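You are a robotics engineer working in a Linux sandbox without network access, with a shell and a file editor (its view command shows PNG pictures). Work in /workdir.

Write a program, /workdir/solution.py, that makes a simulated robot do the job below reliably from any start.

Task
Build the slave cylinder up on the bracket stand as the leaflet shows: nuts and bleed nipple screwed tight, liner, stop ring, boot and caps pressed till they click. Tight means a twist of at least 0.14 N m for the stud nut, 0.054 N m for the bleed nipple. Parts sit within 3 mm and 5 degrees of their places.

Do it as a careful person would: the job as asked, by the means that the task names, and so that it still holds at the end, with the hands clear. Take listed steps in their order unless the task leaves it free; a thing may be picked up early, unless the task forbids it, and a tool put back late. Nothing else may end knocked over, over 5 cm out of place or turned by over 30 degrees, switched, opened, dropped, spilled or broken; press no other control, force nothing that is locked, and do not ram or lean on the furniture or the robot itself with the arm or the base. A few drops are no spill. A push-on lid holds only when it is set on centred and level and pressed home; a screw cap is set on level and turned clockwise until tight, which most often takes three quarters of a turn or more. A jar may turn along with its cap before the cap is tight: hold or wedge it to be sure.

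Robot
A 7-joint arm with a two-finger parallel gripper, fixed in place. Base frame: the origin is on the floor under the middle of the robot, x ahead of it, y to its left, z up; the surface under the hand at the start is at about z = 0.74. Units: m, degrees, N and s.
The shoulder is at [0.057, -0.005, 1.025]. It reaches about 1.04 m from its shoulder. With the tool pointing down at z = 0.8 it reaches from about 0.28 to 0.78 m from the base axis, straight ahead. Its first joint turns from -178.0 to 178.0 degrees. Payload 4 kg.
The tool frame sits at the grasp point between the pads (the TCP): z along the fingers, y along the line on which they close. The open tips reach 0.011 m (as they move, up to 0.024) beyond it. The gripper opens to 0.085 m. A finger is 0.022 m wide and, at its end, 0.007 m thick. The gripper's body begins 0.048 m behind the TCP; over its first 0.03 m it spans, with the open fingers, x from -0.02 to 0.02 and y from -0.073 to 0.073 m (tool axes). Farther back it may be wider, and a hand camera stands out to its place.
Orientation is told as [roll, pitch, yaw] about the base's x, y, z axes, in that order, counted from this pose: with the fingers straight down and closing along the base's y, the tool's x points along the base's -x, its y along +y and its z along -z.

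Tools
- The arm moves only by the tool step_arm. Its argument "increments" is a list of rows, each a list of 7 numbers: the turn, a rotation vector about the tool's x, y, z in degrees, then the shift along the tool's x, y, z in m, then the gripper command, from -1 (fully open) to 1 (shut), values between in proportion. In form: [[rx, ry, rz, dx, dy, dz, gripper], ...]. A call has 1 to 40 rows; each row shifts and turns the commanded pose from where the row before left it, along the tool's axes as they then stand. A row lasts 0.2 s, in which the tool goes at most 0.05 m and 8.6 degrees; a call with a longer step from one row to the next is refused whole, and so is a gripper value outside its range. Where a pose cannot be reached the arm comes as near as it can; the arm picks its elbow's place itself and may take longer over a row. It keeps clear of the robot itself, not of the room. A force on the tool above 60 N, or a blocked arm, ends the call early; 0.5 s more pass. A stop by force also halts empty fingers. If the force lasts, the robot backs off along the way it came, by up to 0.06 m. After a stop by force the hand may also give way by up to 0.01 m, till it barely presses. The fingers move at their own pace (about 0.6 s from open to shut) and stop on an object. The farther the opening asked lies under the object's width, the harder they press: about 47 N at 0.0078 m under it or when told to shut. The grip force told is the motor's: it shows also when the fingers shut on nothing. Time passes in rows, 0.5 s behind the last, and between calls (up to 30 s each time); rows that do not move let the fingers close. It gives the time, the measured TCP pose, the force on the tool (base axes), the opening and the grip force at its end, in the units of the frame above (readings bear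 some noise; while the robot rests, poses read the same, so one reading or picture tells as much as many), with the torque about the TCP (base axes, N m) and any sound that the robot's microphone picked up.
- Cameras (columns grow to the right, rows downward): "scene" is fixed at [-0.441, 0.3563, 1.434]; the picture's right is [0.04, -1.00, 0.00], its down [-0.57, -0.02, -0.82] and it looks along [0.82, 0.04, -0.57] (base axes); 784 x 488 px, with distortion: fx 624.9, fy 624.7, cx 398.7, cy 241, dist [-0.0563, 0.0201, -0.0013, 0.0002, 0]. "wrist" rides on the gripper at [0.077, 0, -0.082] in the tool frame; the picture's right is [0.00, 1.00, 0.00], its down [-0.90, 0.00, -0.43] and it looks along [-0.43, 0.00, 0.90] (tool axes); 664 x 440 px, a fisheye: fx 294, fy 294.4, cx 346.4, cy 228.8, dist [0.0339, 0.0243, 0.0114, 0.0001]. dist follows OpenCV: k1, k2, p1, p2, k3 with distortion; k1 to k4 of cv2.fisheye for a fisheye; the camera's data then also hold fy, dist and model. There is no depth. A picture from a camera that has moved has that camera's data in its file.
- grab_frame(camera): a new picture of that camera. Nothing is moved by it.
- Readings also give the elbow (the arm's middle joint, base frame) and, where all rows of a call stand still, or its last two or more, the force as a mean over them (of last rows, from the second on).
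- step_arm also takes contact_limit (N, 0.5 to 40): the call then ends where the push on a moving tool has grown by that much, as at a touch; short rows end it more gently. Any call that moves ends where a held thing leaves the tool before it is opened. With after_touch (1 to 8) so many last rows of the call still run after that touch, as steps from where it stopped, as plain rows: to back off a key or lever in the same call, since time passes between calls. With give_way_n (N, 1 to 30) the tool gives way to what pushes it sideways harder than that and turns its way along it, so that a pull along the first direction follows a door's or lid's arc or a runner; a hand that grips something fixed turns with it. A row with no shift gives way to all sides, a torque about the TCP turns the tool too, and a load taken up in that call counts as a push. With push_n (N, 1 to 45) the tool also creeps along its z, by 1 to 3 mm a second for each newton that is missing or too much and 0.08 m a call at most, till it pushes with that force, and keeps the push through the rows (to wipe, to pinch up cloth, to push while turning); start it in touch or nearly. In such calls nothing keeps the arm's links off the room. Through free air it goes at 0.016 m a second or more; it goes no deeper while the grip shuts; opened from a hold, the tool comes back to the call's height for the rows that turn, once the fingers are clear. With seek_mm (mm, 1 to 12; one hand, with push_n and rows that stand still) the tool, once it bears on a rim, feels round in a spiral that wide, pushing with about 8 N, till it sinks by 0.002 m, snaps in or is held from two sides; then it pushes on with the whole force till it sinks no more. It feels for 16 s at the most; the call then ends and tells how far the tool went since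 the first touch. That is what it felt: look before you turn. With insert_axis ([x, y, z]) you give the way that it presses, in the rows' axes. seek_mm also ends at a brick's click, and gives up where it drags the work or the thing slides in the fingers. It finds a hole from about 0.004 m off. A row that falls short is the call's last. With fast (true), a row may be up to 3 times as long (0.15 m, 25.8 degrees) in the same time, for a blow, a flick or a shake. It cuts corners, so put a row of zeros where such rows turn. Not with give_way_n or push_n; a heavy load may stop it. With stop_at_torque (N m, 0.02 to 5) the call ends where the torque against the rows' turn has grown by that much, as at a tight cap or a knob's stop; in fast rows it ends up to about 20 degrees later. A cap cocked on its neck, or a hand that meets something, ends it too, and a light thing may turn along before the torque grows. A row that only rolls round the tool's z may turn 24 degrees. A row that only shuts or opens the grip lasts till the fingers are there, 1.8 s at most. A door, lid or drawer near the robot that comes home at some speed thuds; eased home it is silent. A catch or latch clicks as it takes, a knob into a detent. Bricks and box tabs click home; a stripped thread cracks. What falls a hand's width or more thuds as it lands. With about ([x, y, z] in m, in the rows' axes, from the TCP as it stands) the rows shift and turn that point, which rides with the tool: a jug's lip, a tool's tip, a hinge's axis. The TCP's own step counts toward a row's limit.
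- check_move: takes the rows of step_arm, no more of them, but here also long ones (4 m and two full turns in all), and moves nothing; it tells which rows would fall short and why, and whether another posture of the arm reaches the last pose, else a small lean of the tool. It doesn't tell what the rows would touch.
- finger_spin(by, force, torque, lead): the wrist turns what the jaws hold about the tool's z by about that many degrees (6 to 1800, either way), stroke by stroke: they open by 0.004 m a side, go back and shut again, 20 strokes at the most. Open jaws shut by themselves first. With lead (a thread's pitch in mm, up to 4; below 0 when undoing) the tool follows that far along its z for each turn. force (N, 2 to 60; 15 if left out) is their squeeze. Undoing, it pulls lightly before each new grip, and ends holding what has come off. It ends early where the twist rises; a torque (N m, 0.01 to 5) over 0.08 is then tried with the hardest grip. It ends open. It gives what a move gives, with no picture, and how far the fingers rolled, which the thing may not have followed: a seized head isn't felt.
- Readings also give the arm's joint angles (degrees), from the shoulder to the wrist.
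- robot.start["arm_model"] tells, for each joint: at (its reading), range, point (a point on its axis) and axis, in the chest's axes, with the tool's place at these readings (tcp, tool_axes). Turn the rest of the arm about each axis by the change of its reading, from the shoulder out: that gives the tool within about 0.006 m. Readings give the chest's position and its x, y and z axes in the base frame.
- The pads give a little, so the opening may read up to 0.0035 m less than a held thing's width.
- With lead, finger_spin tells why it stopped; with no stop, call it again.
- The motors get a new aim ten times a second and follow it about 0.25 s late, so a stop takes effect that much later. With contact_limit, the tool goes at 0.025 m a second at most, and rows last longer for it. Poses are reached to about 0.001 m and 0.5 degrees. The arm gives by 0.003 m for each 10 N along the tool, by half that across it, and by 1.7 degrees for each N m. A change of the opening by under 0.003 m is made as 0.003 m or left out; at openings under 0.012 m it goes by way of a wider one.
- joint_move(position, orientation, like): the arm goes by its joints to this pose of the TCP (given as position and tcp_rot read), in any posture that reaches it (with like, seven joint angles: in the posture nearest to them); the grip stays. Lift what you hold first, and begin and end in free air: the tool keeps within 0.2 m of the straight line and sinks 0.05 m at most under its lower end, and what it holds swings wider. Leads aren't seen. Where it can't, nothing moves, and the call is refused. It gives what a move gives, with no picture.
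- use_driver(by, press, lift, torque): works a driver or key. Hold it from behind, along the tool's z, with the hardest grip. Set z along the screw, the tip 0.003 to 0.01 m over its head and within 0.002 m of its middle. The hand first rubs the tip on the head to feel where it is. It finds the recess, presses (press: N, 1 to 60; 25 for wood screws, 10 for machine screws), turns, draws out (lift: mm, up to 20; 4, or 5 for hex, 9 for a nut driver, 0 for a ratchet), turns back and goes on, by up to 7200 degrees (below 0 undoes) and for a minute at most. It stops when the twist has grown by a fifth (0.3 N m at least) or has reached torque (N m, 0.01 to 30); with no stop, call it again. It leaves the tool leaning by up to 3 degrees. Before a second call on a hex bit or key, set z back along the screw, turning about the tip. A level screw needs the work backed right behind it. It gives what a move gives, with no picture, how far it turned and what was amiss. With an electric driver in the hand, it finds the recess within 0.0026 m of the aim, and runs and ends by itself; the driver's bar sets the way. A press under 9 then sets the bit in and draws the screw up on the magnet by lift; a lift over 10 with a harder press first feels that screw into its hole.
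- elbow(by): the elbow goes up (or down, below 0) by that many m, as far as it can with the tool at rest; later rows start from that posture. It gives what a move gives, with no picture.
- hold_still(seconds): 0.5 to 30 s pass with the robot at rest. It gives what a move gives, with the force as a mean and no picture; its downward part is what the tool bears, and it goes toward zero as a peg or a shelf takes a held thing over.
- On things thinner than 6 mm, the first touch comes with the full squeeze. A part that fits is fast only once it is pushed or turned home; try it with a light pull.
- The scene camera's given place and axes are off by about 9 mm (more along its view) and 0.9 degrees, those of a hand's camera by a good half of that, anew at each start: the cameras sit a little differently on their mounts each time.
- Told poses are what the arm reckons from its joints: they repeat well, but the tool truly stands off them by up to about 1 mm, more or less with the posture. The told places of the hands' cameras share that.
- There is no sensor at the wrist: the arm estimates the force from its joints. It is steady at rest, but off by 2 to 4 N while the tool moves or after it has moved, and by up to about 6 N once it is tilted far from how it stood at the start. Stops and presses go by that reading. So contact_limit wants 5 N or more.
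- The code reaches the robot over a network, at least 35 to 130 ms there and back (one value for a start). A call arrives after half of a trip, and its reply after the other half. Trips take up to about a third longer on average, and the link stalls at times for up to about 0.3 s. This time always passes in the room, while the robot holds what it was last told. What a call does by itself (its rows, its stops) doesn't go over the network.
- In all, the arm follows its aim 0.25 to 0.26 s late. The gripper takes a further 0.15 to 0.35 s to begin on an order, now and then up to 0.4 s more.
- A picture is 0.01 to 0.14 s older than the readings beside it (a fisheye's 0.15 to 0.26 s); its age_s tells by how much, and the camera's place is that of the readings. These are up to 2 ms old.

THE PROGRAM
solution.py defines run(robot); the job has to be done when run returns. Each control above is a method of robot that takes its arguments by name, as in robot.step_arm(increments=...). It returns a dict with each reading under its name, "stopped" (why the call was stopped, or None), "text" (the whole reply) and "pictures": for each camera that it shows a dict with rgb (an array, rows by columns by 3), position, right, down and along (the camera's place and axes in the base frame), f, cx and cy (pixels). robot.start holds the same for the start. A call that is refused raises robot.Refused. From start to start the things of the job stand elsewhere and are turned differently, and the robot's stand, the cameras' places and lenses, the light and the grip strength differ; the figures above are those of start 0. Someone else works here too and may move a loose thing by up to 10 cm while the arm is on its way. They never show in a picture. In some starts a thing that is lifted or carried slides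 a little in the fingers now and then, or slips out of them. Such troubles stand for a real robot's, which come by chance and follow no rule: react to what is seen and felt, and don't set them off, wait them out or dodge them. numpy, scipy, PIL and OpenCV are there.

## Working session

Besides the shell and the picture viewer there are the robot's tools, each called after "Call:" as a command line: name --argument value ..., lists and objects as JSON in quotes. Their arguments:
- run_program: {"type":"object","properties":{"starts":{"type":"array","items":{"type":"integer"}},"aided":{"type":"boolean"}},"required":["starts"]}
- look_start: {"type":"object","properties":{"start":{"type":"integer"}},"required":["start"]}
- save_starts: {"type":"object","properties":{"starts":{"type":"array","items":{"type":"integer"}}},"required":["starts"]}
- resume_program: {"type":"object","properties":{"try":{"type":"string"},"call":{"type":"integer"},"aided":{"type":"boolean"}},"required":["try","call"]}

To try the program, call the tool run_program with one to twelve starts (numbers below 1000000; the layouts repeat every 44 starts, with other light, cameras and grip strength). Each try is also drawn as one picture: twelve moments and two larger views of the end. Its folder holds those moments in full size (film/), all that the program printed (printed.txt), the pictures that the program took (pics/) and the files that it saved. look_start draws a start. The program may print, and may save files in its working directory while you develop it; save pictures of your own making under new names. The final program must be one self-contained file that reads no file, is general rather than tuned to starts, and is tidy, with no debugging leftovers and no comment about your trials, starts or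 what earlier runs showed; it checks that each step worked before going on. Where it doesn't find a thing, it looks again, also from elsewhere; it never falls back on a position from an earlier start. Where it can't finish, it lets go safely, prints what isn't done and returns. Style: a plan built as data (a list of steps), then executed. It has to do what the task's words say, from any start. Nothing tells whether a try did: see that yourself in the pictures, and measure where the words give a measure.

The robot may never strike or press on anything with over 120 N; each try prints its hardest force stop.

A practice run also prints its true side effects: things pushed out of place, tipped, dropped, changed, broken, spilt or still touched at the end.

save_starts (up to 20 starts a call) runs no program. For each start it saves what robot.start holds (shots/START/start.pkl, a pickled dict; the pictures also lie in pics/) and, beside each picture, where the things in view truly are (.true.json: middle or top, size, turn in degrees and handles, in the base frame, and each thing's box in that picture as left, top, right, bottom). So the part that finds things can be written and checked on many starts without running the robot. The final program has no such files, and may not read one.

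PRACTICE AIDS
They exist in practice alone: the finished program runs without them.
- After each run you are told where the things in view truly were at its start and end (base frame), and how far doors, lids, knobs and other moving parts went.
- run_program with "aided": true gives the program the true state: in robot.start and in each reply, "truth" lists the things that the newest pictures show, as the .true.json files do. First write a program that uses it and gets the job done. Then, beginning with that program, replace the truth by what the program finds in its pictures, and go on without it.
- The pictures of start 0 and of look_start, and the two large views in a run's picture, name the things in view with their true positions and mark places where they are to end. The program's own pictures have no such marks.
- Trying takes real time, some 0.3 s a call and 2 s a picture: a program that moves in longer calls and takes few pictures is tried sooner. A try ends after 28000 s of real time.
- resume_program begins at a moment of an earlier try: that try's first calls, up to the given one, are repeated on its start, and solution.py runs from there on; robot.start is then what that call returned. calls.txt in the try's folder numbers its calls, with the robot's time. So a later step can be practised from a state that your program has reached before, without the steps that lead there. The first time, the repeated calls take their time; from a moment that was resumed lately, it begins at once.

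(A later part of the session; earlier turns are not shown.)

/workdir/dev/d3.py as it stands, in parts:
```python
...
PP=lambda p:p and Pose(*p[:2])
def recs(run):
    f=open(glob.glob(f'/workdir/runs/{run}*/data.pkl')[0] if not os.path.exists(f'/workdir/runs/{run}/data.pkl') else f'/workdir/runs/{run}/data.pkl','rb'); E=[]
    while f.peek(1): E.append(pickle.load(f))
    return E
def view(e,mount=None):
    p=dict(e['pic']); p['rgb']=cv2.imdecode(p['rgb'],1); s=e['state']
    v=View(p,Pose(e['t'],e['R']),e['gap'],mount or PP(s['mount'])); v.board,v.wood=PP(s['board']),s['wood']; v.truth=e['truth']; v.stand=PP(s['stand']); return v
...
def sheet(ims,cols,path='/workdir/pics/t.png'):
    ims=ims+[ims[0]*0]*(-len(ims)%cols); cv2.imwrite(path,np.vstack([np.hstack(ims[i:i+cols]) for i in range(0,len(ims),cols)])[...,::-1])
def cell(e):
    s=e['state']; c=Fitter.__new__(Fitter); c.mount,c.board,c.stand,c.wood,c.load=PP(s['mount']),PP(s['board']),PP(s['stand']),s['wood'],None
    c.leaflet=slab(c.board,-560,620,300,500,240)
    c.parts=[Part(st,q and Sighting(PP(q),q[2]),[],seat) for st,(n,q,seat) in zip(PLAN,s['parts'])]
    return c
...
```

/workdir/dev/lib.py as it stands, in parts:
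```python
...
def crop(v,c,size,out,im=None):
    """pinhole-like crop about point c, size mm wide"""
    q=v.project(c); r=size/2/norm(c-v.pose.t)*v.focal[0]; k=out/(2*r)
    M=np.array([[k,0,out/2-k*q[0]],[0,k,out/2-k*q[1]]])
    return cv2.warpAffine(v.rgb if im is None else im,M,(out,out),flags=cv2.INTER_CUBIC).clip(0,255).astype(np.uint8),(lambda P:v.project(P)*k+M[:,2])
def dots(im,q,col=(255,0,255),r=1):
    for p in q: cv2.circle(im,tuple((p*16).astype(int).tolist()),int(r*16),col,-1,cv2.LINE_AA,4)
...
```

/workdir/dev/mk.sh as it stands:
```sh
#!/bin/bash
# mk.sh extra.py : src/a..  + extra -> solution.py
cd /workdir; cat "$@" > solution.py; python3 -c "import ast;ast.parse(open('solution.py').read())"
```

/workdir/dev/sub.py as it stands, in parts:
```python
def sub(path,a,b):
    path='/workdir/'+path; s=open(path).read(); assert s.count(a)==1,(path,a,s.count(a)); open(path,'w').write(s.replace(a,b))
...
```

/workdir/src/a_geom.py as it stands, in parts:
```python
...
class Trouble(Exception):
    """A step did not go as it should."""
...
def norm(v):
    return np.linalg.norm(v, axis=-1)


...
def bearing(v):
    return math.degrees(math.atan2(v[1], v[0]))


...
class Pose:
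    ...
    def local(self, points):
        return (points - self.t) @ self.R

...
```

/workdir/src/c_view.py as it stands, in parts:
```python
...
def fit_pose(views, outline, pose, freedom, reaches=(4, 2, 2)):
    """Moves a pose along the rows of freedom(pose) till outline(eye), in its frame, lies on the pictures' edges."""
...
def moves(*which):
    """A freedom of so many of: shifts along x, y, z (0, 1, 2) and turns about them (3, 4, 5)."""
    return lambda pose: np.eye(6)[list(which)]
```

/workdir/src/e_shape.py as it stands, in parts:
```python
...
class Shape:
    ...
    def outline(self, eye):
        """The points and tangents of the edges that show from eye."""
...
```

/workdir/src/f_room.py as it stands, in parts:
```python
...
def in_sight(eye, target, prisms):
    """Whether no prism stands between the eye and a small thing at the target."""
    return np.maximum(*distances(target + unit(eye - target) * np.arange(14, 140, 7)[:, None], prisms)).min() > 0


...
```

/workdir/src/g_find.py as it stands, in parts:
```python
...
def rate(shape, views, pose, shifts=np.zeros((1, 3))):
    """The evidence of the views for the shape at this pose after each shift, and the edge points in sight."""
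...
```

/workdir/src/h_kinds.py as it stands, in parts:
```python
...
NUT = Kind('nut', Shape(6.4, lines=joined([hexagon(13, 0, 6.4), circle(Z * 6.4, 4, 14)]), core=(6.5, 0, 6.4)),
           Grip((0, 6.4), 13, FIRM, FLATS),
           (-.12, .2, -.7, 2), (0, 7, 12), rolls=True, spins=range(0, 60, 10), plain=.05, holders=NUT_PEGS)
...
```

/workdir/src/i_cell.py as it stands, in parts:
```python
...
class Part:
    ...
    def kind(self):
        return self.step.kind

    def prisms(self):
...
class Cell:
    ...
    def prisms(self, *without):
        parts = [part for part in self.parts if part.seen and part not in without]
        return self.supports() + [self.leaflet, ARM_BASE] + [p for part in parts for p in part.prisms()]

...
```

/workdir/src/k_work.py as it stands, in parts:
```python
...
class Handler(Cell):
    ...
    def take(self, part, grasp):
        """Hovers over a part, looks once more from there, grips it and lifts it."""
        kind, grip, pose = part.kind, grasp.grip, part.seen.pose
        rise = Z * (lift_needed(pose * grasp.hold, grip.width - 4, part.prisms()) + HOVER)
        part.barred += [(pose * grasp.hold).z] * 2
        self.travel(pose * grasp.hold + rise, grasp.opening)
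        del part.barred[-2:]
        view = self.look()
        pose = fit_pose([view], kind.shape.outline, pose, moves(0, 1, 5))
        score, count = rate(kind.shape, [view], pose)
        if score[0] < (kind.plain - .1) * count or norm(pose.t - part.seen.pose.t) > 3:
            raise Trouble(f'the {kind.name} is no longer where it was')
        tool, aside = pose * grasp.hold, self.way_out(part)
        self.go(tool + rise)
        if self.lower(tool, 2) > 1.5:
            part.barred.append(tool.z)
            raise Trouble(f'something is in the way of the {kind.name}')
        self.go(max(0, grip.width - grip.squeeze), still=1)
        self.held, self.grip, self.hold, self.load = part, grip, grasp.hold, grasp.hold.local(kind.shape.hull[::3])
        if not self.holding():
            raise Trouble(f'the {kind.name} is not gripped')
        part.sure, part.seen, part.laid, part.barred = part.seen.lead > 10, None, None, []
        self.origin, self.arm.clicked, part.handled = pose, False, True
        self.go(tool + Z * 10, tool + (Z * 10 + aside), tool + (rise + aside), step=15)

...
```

```bash
cd /workdir; awk '$1>=255 && $1<=310 {printf "%s:%s:%s ", $1,$2,substr($4,1,4)}' runs/065_start113/calls.txt; echo; awk '$1>=255 && $1<=310 {printf "%s:%s:%s ", $1,$2,substr($4,1,4)}' runs/066_start113/calls.txt; echo; cat runs/065_start113/printed.txt | head -5; grep -n -E "cup seal" -A3 runs/044_start22/log.txt | cut -c1-170 | tail -n 22
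```

```text
255:696.6:step 256:698.9:join 257:700.0:step 258:700.1:grab 259:701.5:step 260:706.2:step 261:707.7:step 262:708.4:step 263:710.4:step 264:715.4:step 265:716.1:step 266:716.9:step 267:721.3:join 268:723.8:step 269:723.9:grab 270:725.0:step 271:733.5:join 272:734.9:step 273:734.9:grab 274:737.3:step 275:746.6:join 276:749.2:step 277:749.2:grab 278:750.0:step 279:754.8:step 280:756.8:step 281:758.4:step 282:759.3:step 283:766.4:join 284:767.5:step 285:772.5:step 286:773.9:step 287:775.0:step 288:776.0:step 289:779.0:join 290:781.2:step 291:781.2:grab 292:782.2:step 293:790.9:join 294:792.3:step 295:792.3:grab 296:795.4:step 297:803.1:join 298:805.0:step 299:805.1:grab 300:805.9:step 301:810.6:step 302:811.3:step 303:813.2:step 304:814.5:step 305:815.9:step 306:823.7:join 307:824.8:step 308:824.9:grab 309:828.5:join 310:829.6:step 
255:681.5:step 256:686.2:join 257:687.4:step 258:687.4:grab 259:688.9:step 260:694.4:step 261:695.6:step 262:696.7:step 263:698.5:step 264:707.1:step 265:708.8:step 266:710.3:step 267:712.8:join 268:714.9:step 269:715.0:grab 270:720.8:join 271:722.5:step 272:722.5:grab 273:723.4:step 274:726.4:step 275:727.7:step 276:728.8:step 277:729.8:step 278:732.1:join 279:733.3:step 280:733.3:grab 281:734.8:step 282:739.0:step 283:740.1:step 284:741.6:step 285:743.4:step 286:748.3:step 287:749.1:step 288:749.9:step 289:755.0:join 290:757.5:step 291:757.6:grab 292:758.6:step 293:767.3:join 294:768.6:step 295:768.7:grab 296:777.0:step 297:786.7:join 298:789.0:step 299:789.1:grab 300:789.9:step 301:794.5:step 302:796.5:step 303:798.1:step 304:798.8:step 305:799.6:step 306:804.8:join 307:806.9:step 308:807.0:grab 309:812.2:join 310:813.6:step 
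Mishap: the piston sticks in the bore.
Mishap: the piston sticks in the bore.
Mishap: the piston sticks in the bore.
Mishap: the piston sticks in the bore.
Mishap: the piston sticks in the bore.
117: 296    797 inspect cup seal True lying [339.5 106.7   0.2] tilt 90 q 0.61 lead 25 err [-0.6  0.2  0.1] 90 cpu 0 pic 39
118: 296    797 grasp_for cup seal skew0 cost 11.5 tilt 10->90 open 36 drop 41.0 cpu 1 pic 39
119- 302    816 lower  short 0.0 tip [340.8 114.7  -4.3] tilt 10 gap 36.3 sq 0 F [1.6 0.  0. ]   cpu 0 pic 40
120: 304    819 take cup seal tip [341.3 114.6  31.2] tilt 10 gap 20.8 sq 5 F [ 0.7 -0.7 -0.7]   cpu 0 pic 40
121- 306    821    ! refused joint_move it found no way there; nothing moved
122: 309    832 take_bearings cup seal True stand [ 0.9 -0.3  0.4] match 0.40 seat [-0.  -0.2  0. ] INHAND [ 1.2 -0.4 -2.1] tilt 0/0 cpu 0 pic 41
123- 311    838 lower  short 0.0 tip [ 81.4  -2.9 111.5] tilt 90 gap 20.8 sq 5 F [ 3.8 -0.2 -0.7]   cpu 0 pic 41
124- 311    838 work_in  short 0.0 tip [ 81.4  -2.9 111.5] tilt 90 gap 20.8 sq 5 F [ 3.8 -0.2 -0.7]   cpu 0 pic 41
125: 313    840 set_in cup seal tip [ 81.   -2.6 128. ] tilt 90 gap 30.1 sq 0 F [ 3.6  0.  -2.2]   cpu 0 pic 41
126- 317    855 lower  short 0.0 tip [85.9 -2.9 95. ] tilt 0 gap 0.0 sq 38 F [ 1.1 -0.7  0.3]   cpu 0 pic 41
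127- 317    855 bear_down  tip [85.9 -2.9 95. ] tilt 0 gap 0.0 sq 38 F [ 1.1 -0.7  0.3]   cpu 0 pic 41
128- 318    856 push  False short -0.6 F [ 0.7 -2.9 -0.3] cpu 0 pic 41
129: 318    856 sink cup seal tip [ 86.1  -3.5 116.6] tilt 0 gap 0.0 sq 37 F [ 0.7 -2.9 -0.3]   cpu 0 pic 41
130: 318    856 fit cup seal  cpu 2 pic 41
131- 322    864 inspect piston True standing [411.1  66.7  12.7] tilt 0 q 0.69 lead 24 err [-0.3  0.6  0.2] 0 cpu 0 pic 42
132- 322    864 grasp_for piston skew0 cost 2.0 tilt 10->10 open 37 drop 19.9 cpu 1 pic 42
133- 328    883 lower  short 0.0 tip [411.4  66.2  16.7] tilt 10 gap 37.2 sq 0 F [-0.1 -1.  -0.3]   cpu 0 pic 43
```

```bash
cd /workdir/dev; cat > t_x13.py <<'E'
from d3 import *
E=recs('070_start115'); ims=[]
for k in (5,6):
    e=E[k]; v=view(e); s=[q for n,q,f in e['state']['parts'] if n=='nut' and not f and q]; 
    P=[PP(q) for q in s]; p=min(P,key=lambda p:norm(p.t-v.stand((-95,-11,13))))
    f=fit_pose([v],NUT.shape.outline,p,moves(0,1,5)); print(k,v.stand.local(p.t),v.stand.local(f.t),rate(NUT.shape,[v],p),rate(NUT.shape,[v],f),bearing(f.x@v.stand.R)%60)
    im,pr=crop(v,p.t,70,500); ims.append(im.copy()); dots(im,pr(f(NUT.shape.outline(f.local(v.pose.t))[0])),r=1.5); ims.append(im)
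sheet(ims,4)
E
python3 t_x13.py; tail -n 3 ../runs/070_start115/log.txt | cut -c1-200
```

```text
5 [-94.41 -10.73  13.7 ] [-94.73 -10.42  13.7 ] (array([30.77]), np.float64(43.90586784589659)) (array([34.83]), np.float64(43.86403846602871)) 30.1551234386242
6 [-95.01 -10.45  14.05] [-94.21 -10.32  14.05] (array([-18.74]), np.float64(43.12124411440281)) (array([-18.67]), np.float64(43.11863292576365)) 27.778501474241196
 272    450 inspect nut True standing [-95.  -10.5  14. ] tilt 0 q 0.83 lead 28 err [-0.5 -0.7 -1.1] 0 cpu 0 pic 5
 272    450 grasp_for nut skew0 cost 2.5 tilt 0->0 open 25 drop 6.0 cpu 2 pic 5
 276    464 TROUBLE take nut the nut is no longer where it was | tip [-101.6  -14.2   34.9] tilt 0 gap 24.8 sq 0 F [-0.4 -1.3  0.3]   pic 6 ['[-94.8 -11.3  12.9] 0 15.0', '[-265.2 -119.6   10.9] 0 -45
```

View /workdir/pics/t.png

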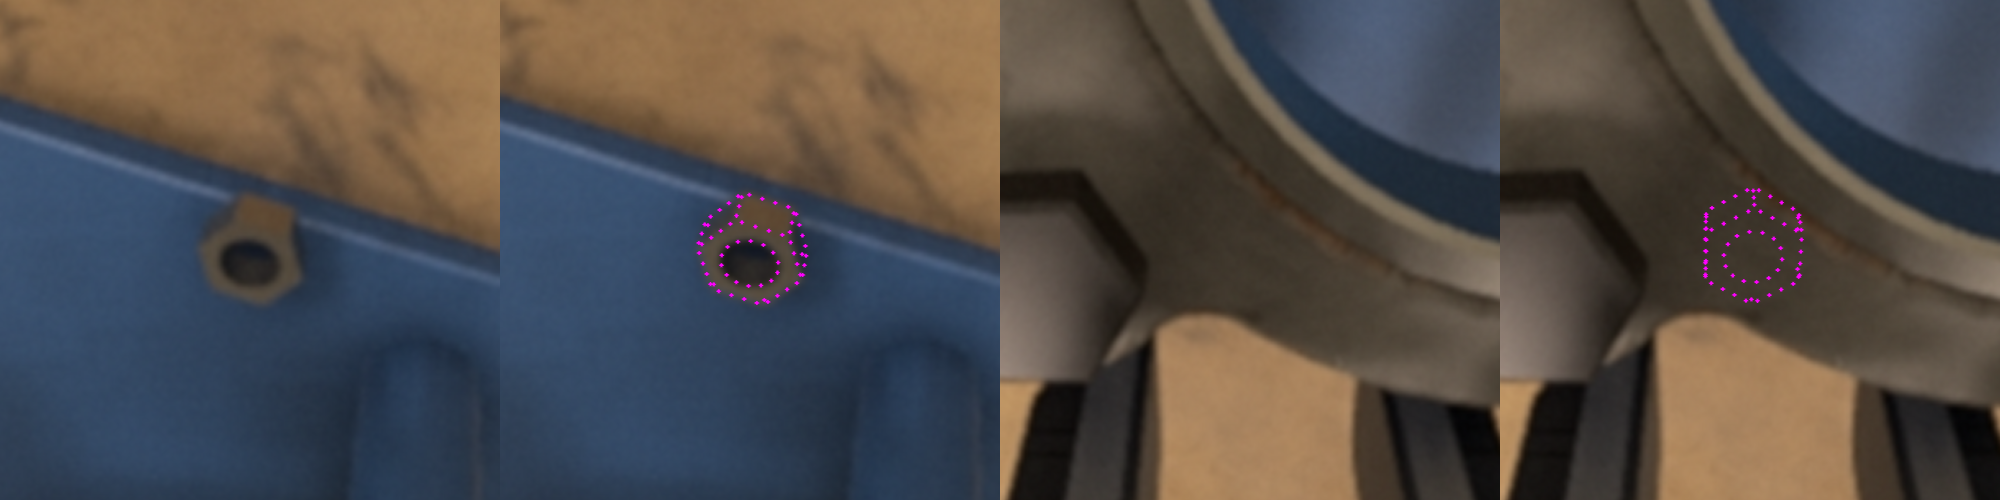

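```bash
cd /workdir; cat src/f_room.py; cat dev/sub.py
```

```text
# ---------------------------------------------------------------- room for the hand

WASHER_PEGS, NUT_PEGS = ([(x, y, 7.7) for x in (-315, -265)] for y in (-65, -120))
ROD_SOCKET = (355, 45, 0)


def prism(frame, x, y, top, radius=0., half_x=0., half_y=0., slope=0.):
    """An upright obstacle with a rounded box for its plan; with slope, its top rises from the table along y."""
    return (*frame((x, y, top)), *unit(frame.x[:2]), radius, half_x, half_y, slope)


def slab(frame, x0, x1, y0, y1, top):
    return prism(frame, (x0 + x1) / 2, (y0 + y1) / 2, top, 0, (x1 - x0) / 2, (y1 - y0) / 2)


def distances(points, prisms):
    """How far each point lies beside and above each prism."""
    x, y, top, cos, sin, radius, half_x, half_y, slope = np.asarray(prisms, np.float32).T[:, :, None]
    px, py, pz = np.asarray(points, np.float32).reshape(-1, 3).T
    along, across = (px - x) * cos + (py - y) * sin, (py - y) * cos - (px - x) * sin
    a, b = abs(along) - half_x, abs(across) - half_y
    beside = np.hypot(np.maximum(a, 0), np.maximum(b, 0)) + np.minimum(np.maximum(a, b), 0) - radius
    above = pz - top
    if slope.any():
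        on_slope = (pz - BOARD_LEVEL + BOARD_THICKNESS - slope * (across + half_y)) / np.hypot(1, slope)
        above = np.where(slope > 0, np.maximum(above, on_slope), above)
    return beside, above


def in_sight(eye, target, prisms):
    """Whether no prism stands between the eye and a small thing at the target."""
    return np.maximum(*distances(target + unit(eye - target) * np.arange(14, 140, 7)[:, None], prisms)).min() > 0


@functools.lru_cache(60)
def hand_balls(gap):
    """Points on the hand's faces, and the margin that each needs for the spaces between them."""
    points, margins = [], []
    for number, block in enumerate(hand_blocks(gap)):
        spacing, margin = (3.5, 0) if number in (0, 1, 4, 5) else (7, 1) if number < 9 else (14, 6)
        cube = block.reshape(2, 2, 2, 3)
        counts = [math.ceil(norm(np.diff(cube, axis=k)).max() / spacing) + 1 for k in range(3)]
        shares = np.stack(np.meshgrid(*(np.linspace(0, 1, n) for n in counts)), -1).reshape(-1, 3)
        shares = shares[((shares == 0) | (shares == 1)).any(1)]
        points.append(np.einsum('na,nb,nc,abcd->nd', *(np.c_[1 - s, s] for s in shares.T), cube))
        margins.append(np.full(len(shares), margin))
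    return np.vstack(points), np.concatenate(margins)


def nearness(tool, gap, prisms, load, reach):
    """For the hand's points and the prisms within reach of them: how far each point is beside and above each prism.

    load is what the hand holds, as points in the tool frame.
    """
    points, margins = hand_balls(round(gap))
    if load is not None:
        points, margins = np.vstack([points, load]), np.r_[margins, np.ones(len(load))]
    points, prisms = tool(points), np.asarray(prisms)
    for low, high in ((-np.inf, 20), (20, 125), (125, np.inf)):
        near = points[:, 2] - margins < BOARD_LEVEL + high + reach
        if near.any():
            middle = points[near].mean(0)
            around = distances(middle, prisms)[0][:, 0] < norm(points[near] - middle).max() + margins.max() + reach
            group = prisms[around & (prisms[:, 2] > BOARD_LEVEL + low) & (prisms[:, 2] <= BOARD_LEVEL + high)]
            if len(group):
                yield np.array(distances(points[near], group)) - margins[near]


def clearance(tool, gap, prisms, load=None, enough=25.):
    """The least distance of the hand from the prisms."""
    return min([enough] + [pair.max(0).min() for pair in nearness(tool, gap, prisms, load, enough)])


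def lift_needed(tool, gap, prisms, load=None, margin=.9):
    """How far the hand has to go up to clear the prisms by this margin."""
    near = nearness(tool, gap, prisms, load, margin)
    return max([0] + [((margin - above) * (beside < margin)).max() for beside, above in near])


def between(start, end, share):
    spin = Rotation.from_matrix(end.R @ start.R.T).as_rotvec(degrees=True)
    return start.nudged(share * np.r_[end.t - start.t, spin])


def raised(pose, height):
    """The pose lifted to at least this height, and drawn toward or away from the shoulder to stay in reach."""
    lifted = pose + Z * max(0, height - pose.t[2])
    outward = unit((pose.t - WRIST_TO_TCP * pose.z - SHOULDER) * (1, 1, 0))
    for shift in (0, -15, 15, -30, 30, -50, 50, -75, 75, -110, 110):
        if posture(lifted + outward * shift) is not None:
            return lifted + outward * shift
    return None


def board_prisms(board):
    """The bench, the wall beside it, the board and the holders on it, and the spanner."""
    return [slab(board, -900, 900, -900, 900, -BOARD_THICKNESS), slab(board, 660, 900, -900, 900, 900),
            slab(board, *BOARD, 0),
            *(prism(board, x, 35, 7.7, 0, 4.5, 29) for x in (-333, -277)), prism(board, -305, 35, 7.7, 0, 28, 10),
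            *(prism(board, *peg, 6) for peg in WASHER_PEGS + NUT_PEGS),
            prism(board, -185, -80, 25, 24), prism(board, -240, -180, 25, 18), prism(board, -240, -180, 121, 10, 35),
            prism(board, 219, -110, 10, 11), prism(board, 219, 43, 12, 7.5), prism(board, *ROD_SOCKET[:2], 16, 12.5)]


def stand_prisms(stand):
    """The stand with its bracket, bolt heads and studs."""
    rounds = ((*BIG_BORE[:2], 51), (28, -3, 57), (62, -6, 52), (86, -8, 44), (106, -2, 31), (124, -3, 21.5))
    return [slab(stand, *STAND_BASE, STAND_BASE_TOP), *(prism(stand, x, y, BRACKET_TOP, radius) for x, y, radius in rounds),
            prism(stand, -77, 20, 74, 14), prism(stand, -2, 50, 74, 14),
            *(prism(stand, SMALL_BORE[0] + x, SMALL_BORE[1], STUD_TOP, 4) for x in STUDS)]


def locate_leaflet(views, board):
    """The prism of the leaflet, which leans back from a foot line behind the board."""
    box, pixel = (-560, 620, 90, 300), 3
    table, white, shown = board(grid(box, pixel) - Z * BOARD_THICKNESS), 0, 0
    for view in views:
        colours, seen = plan_view(view, view.tones, table)
        white, shown = white + seen * ((colours[..., 1] > .15) & (colours[..., 1] + colours[..., 2] > .1)), shown + seen
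    sheet = cv2.morphologyEx((white > .6 * shown).astype(np.uint8), cv2.MORPH_CLOSE, np.ones((5, 9)))
    count, labels, stats, _ = cv2.connectedComponentsWithStats(sheet)
    if count < 2:
        return slab(board, -560, 620, 300, 500, 240)
    sheet = labels == 1 + stats[1:, cv2.CC_STAT_AREA].argmax()
    columns = np.flatnonzero(sheet.any(0))
    front = np.c_[columns, sheet.argmax(0)[columns]] * pixel + box[::2]
    best = None
    for yaw in np.arange(-30, 30.1, .5):
        along, across = (front @ turn(Z * yaw)[:2, :2]).T
        foot = np.percentile(across, 5)
        on_line = abs(across - foot) < 4
        if best is None or on_line.sum() > best[0]:
            best = on_line.sum(), yaw, foot, along[across < foot + 25]
    _, yaw, foot, along = best
    middle, half_width = (along.min() + along.max()) / 2, np.ptp(along) / 2
    return prism(board * Pose(R=turn(Z * yaw)), middle, foot + 97, 240, 0, half_width + 12, 100, 1.5)


def sub(path,a,b):
    path='/workdir/'+path; s=open(path).read(); assert s.count(a)==1,(path,a,s.count(a)); open(path,'w').write(s.replace(a,b))
def subdef(path,name,new):
    """replace the def/class block called name"""
    import re
    path='/workdir/'+path; L=open(path).read().split('\n'); idx=[i for i,l in enumerate(L) if re.match(r'\s*(def|class) '+name+r'\b',l)]; assert len(idx)==1,(name,idx)
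    i=idx[0]; ind=len(L[i])-len(L[i].lstrip()); j=i+1
    while j<len(L) and (not L[j].strip() or len(L[j])-len(L[j].lstrip())>ind): j+=1
    while not L[j-1].strip(): j-=1
    L[i:j]=new.strip('\n').split('\n') if new.strip() else []; open(path,'w').write('\n'.join(L))
```

```bash
cd /workdir/dev; python3 - <<'E'
from sub import *
sub('src/k_work.py','''            raise Trouble(f'the {kind.name} is no longer where it was')
''','''            pose = part.seen.pose
            if in_sight(view.pose.t, pose.t, self.prisms(part)):
                raise Trouble(f'the {kind.name} is no longer where it was')
''')
sub('src/k_work.py','''"""Hovers over a part, looks once more from there, grips it and lifts it."""''','''"""Hovers over a part, looks once more from there unless something screens it, grips it and lifts it."""''')
E
cat > t_x14.py <<'E'
from d3 import *
e=recs('070_start115')[6]; c=cell(e); v=view(e); p=[q for q in c.parts if q.kind is NUT and not q.fitted][0]
print(in_sight(v.pose.t,p.seen.pose.t,c.prisms(p)))
n=h=0
for f in sorted(glob.glob('/workdir/runs/061*/data.pkl')):
    for e in recs(f.split('/')[-2]):
        if e['name'].startswith('take '):
            c=cell(e); v=view(e); ps=[q for q in c.parts if q.kind.name==e['name'][5:] and not q.fitted and q.seen]
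            if ps:
                n+=1
                if not in_sight(v.pose.t,ps[0].seen.pose.t,c.prisms(ps[0])): h+=1; print(f[14:27],e['name'],c.stand.local(ps[0].seen.pose.t))
print(n,h)
E
python3 t_x14.py 2>&1 | tail -n 20
```

```text
False
191 0
```

```bash
cd /workdir; dev/mk.sh src/*.py; cp solution.py dev/solution_083.py; awk 'length>130' solution.py | wc -l; python3 -c "import runpy; runpy.run_path('solution.py')"; python3 -m pyflakes solution.py 2>&1 | head; head -30 solution.py
```

```text
0
python3.13: No module named pyflakes
"""Builds the slave cylinder up on its bracket stand, in the order of the leaflet.

Lengths are in mm, angles in degrees, places in the robot's base frame unless said otherwise.
The job board's frame has x along the board to the right, y away from the robot and z up.
"""
import contextlib
import functools
import itertools
import math
from dataclasses import dataclass, field, replace

import cv2
import numpy as np
from scipy.spatial.distance import cdist
from scipy.spatial.transform import Rotation

X, Y, Z = np.eye(3)


class Trouble(Exception):
    """A step did not go as it should."""


class Lost(Trouble):
    """A part was looked for everywhere in vain."""


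# ---------------------------------------------------------------- geometry

def vec(*values):
```

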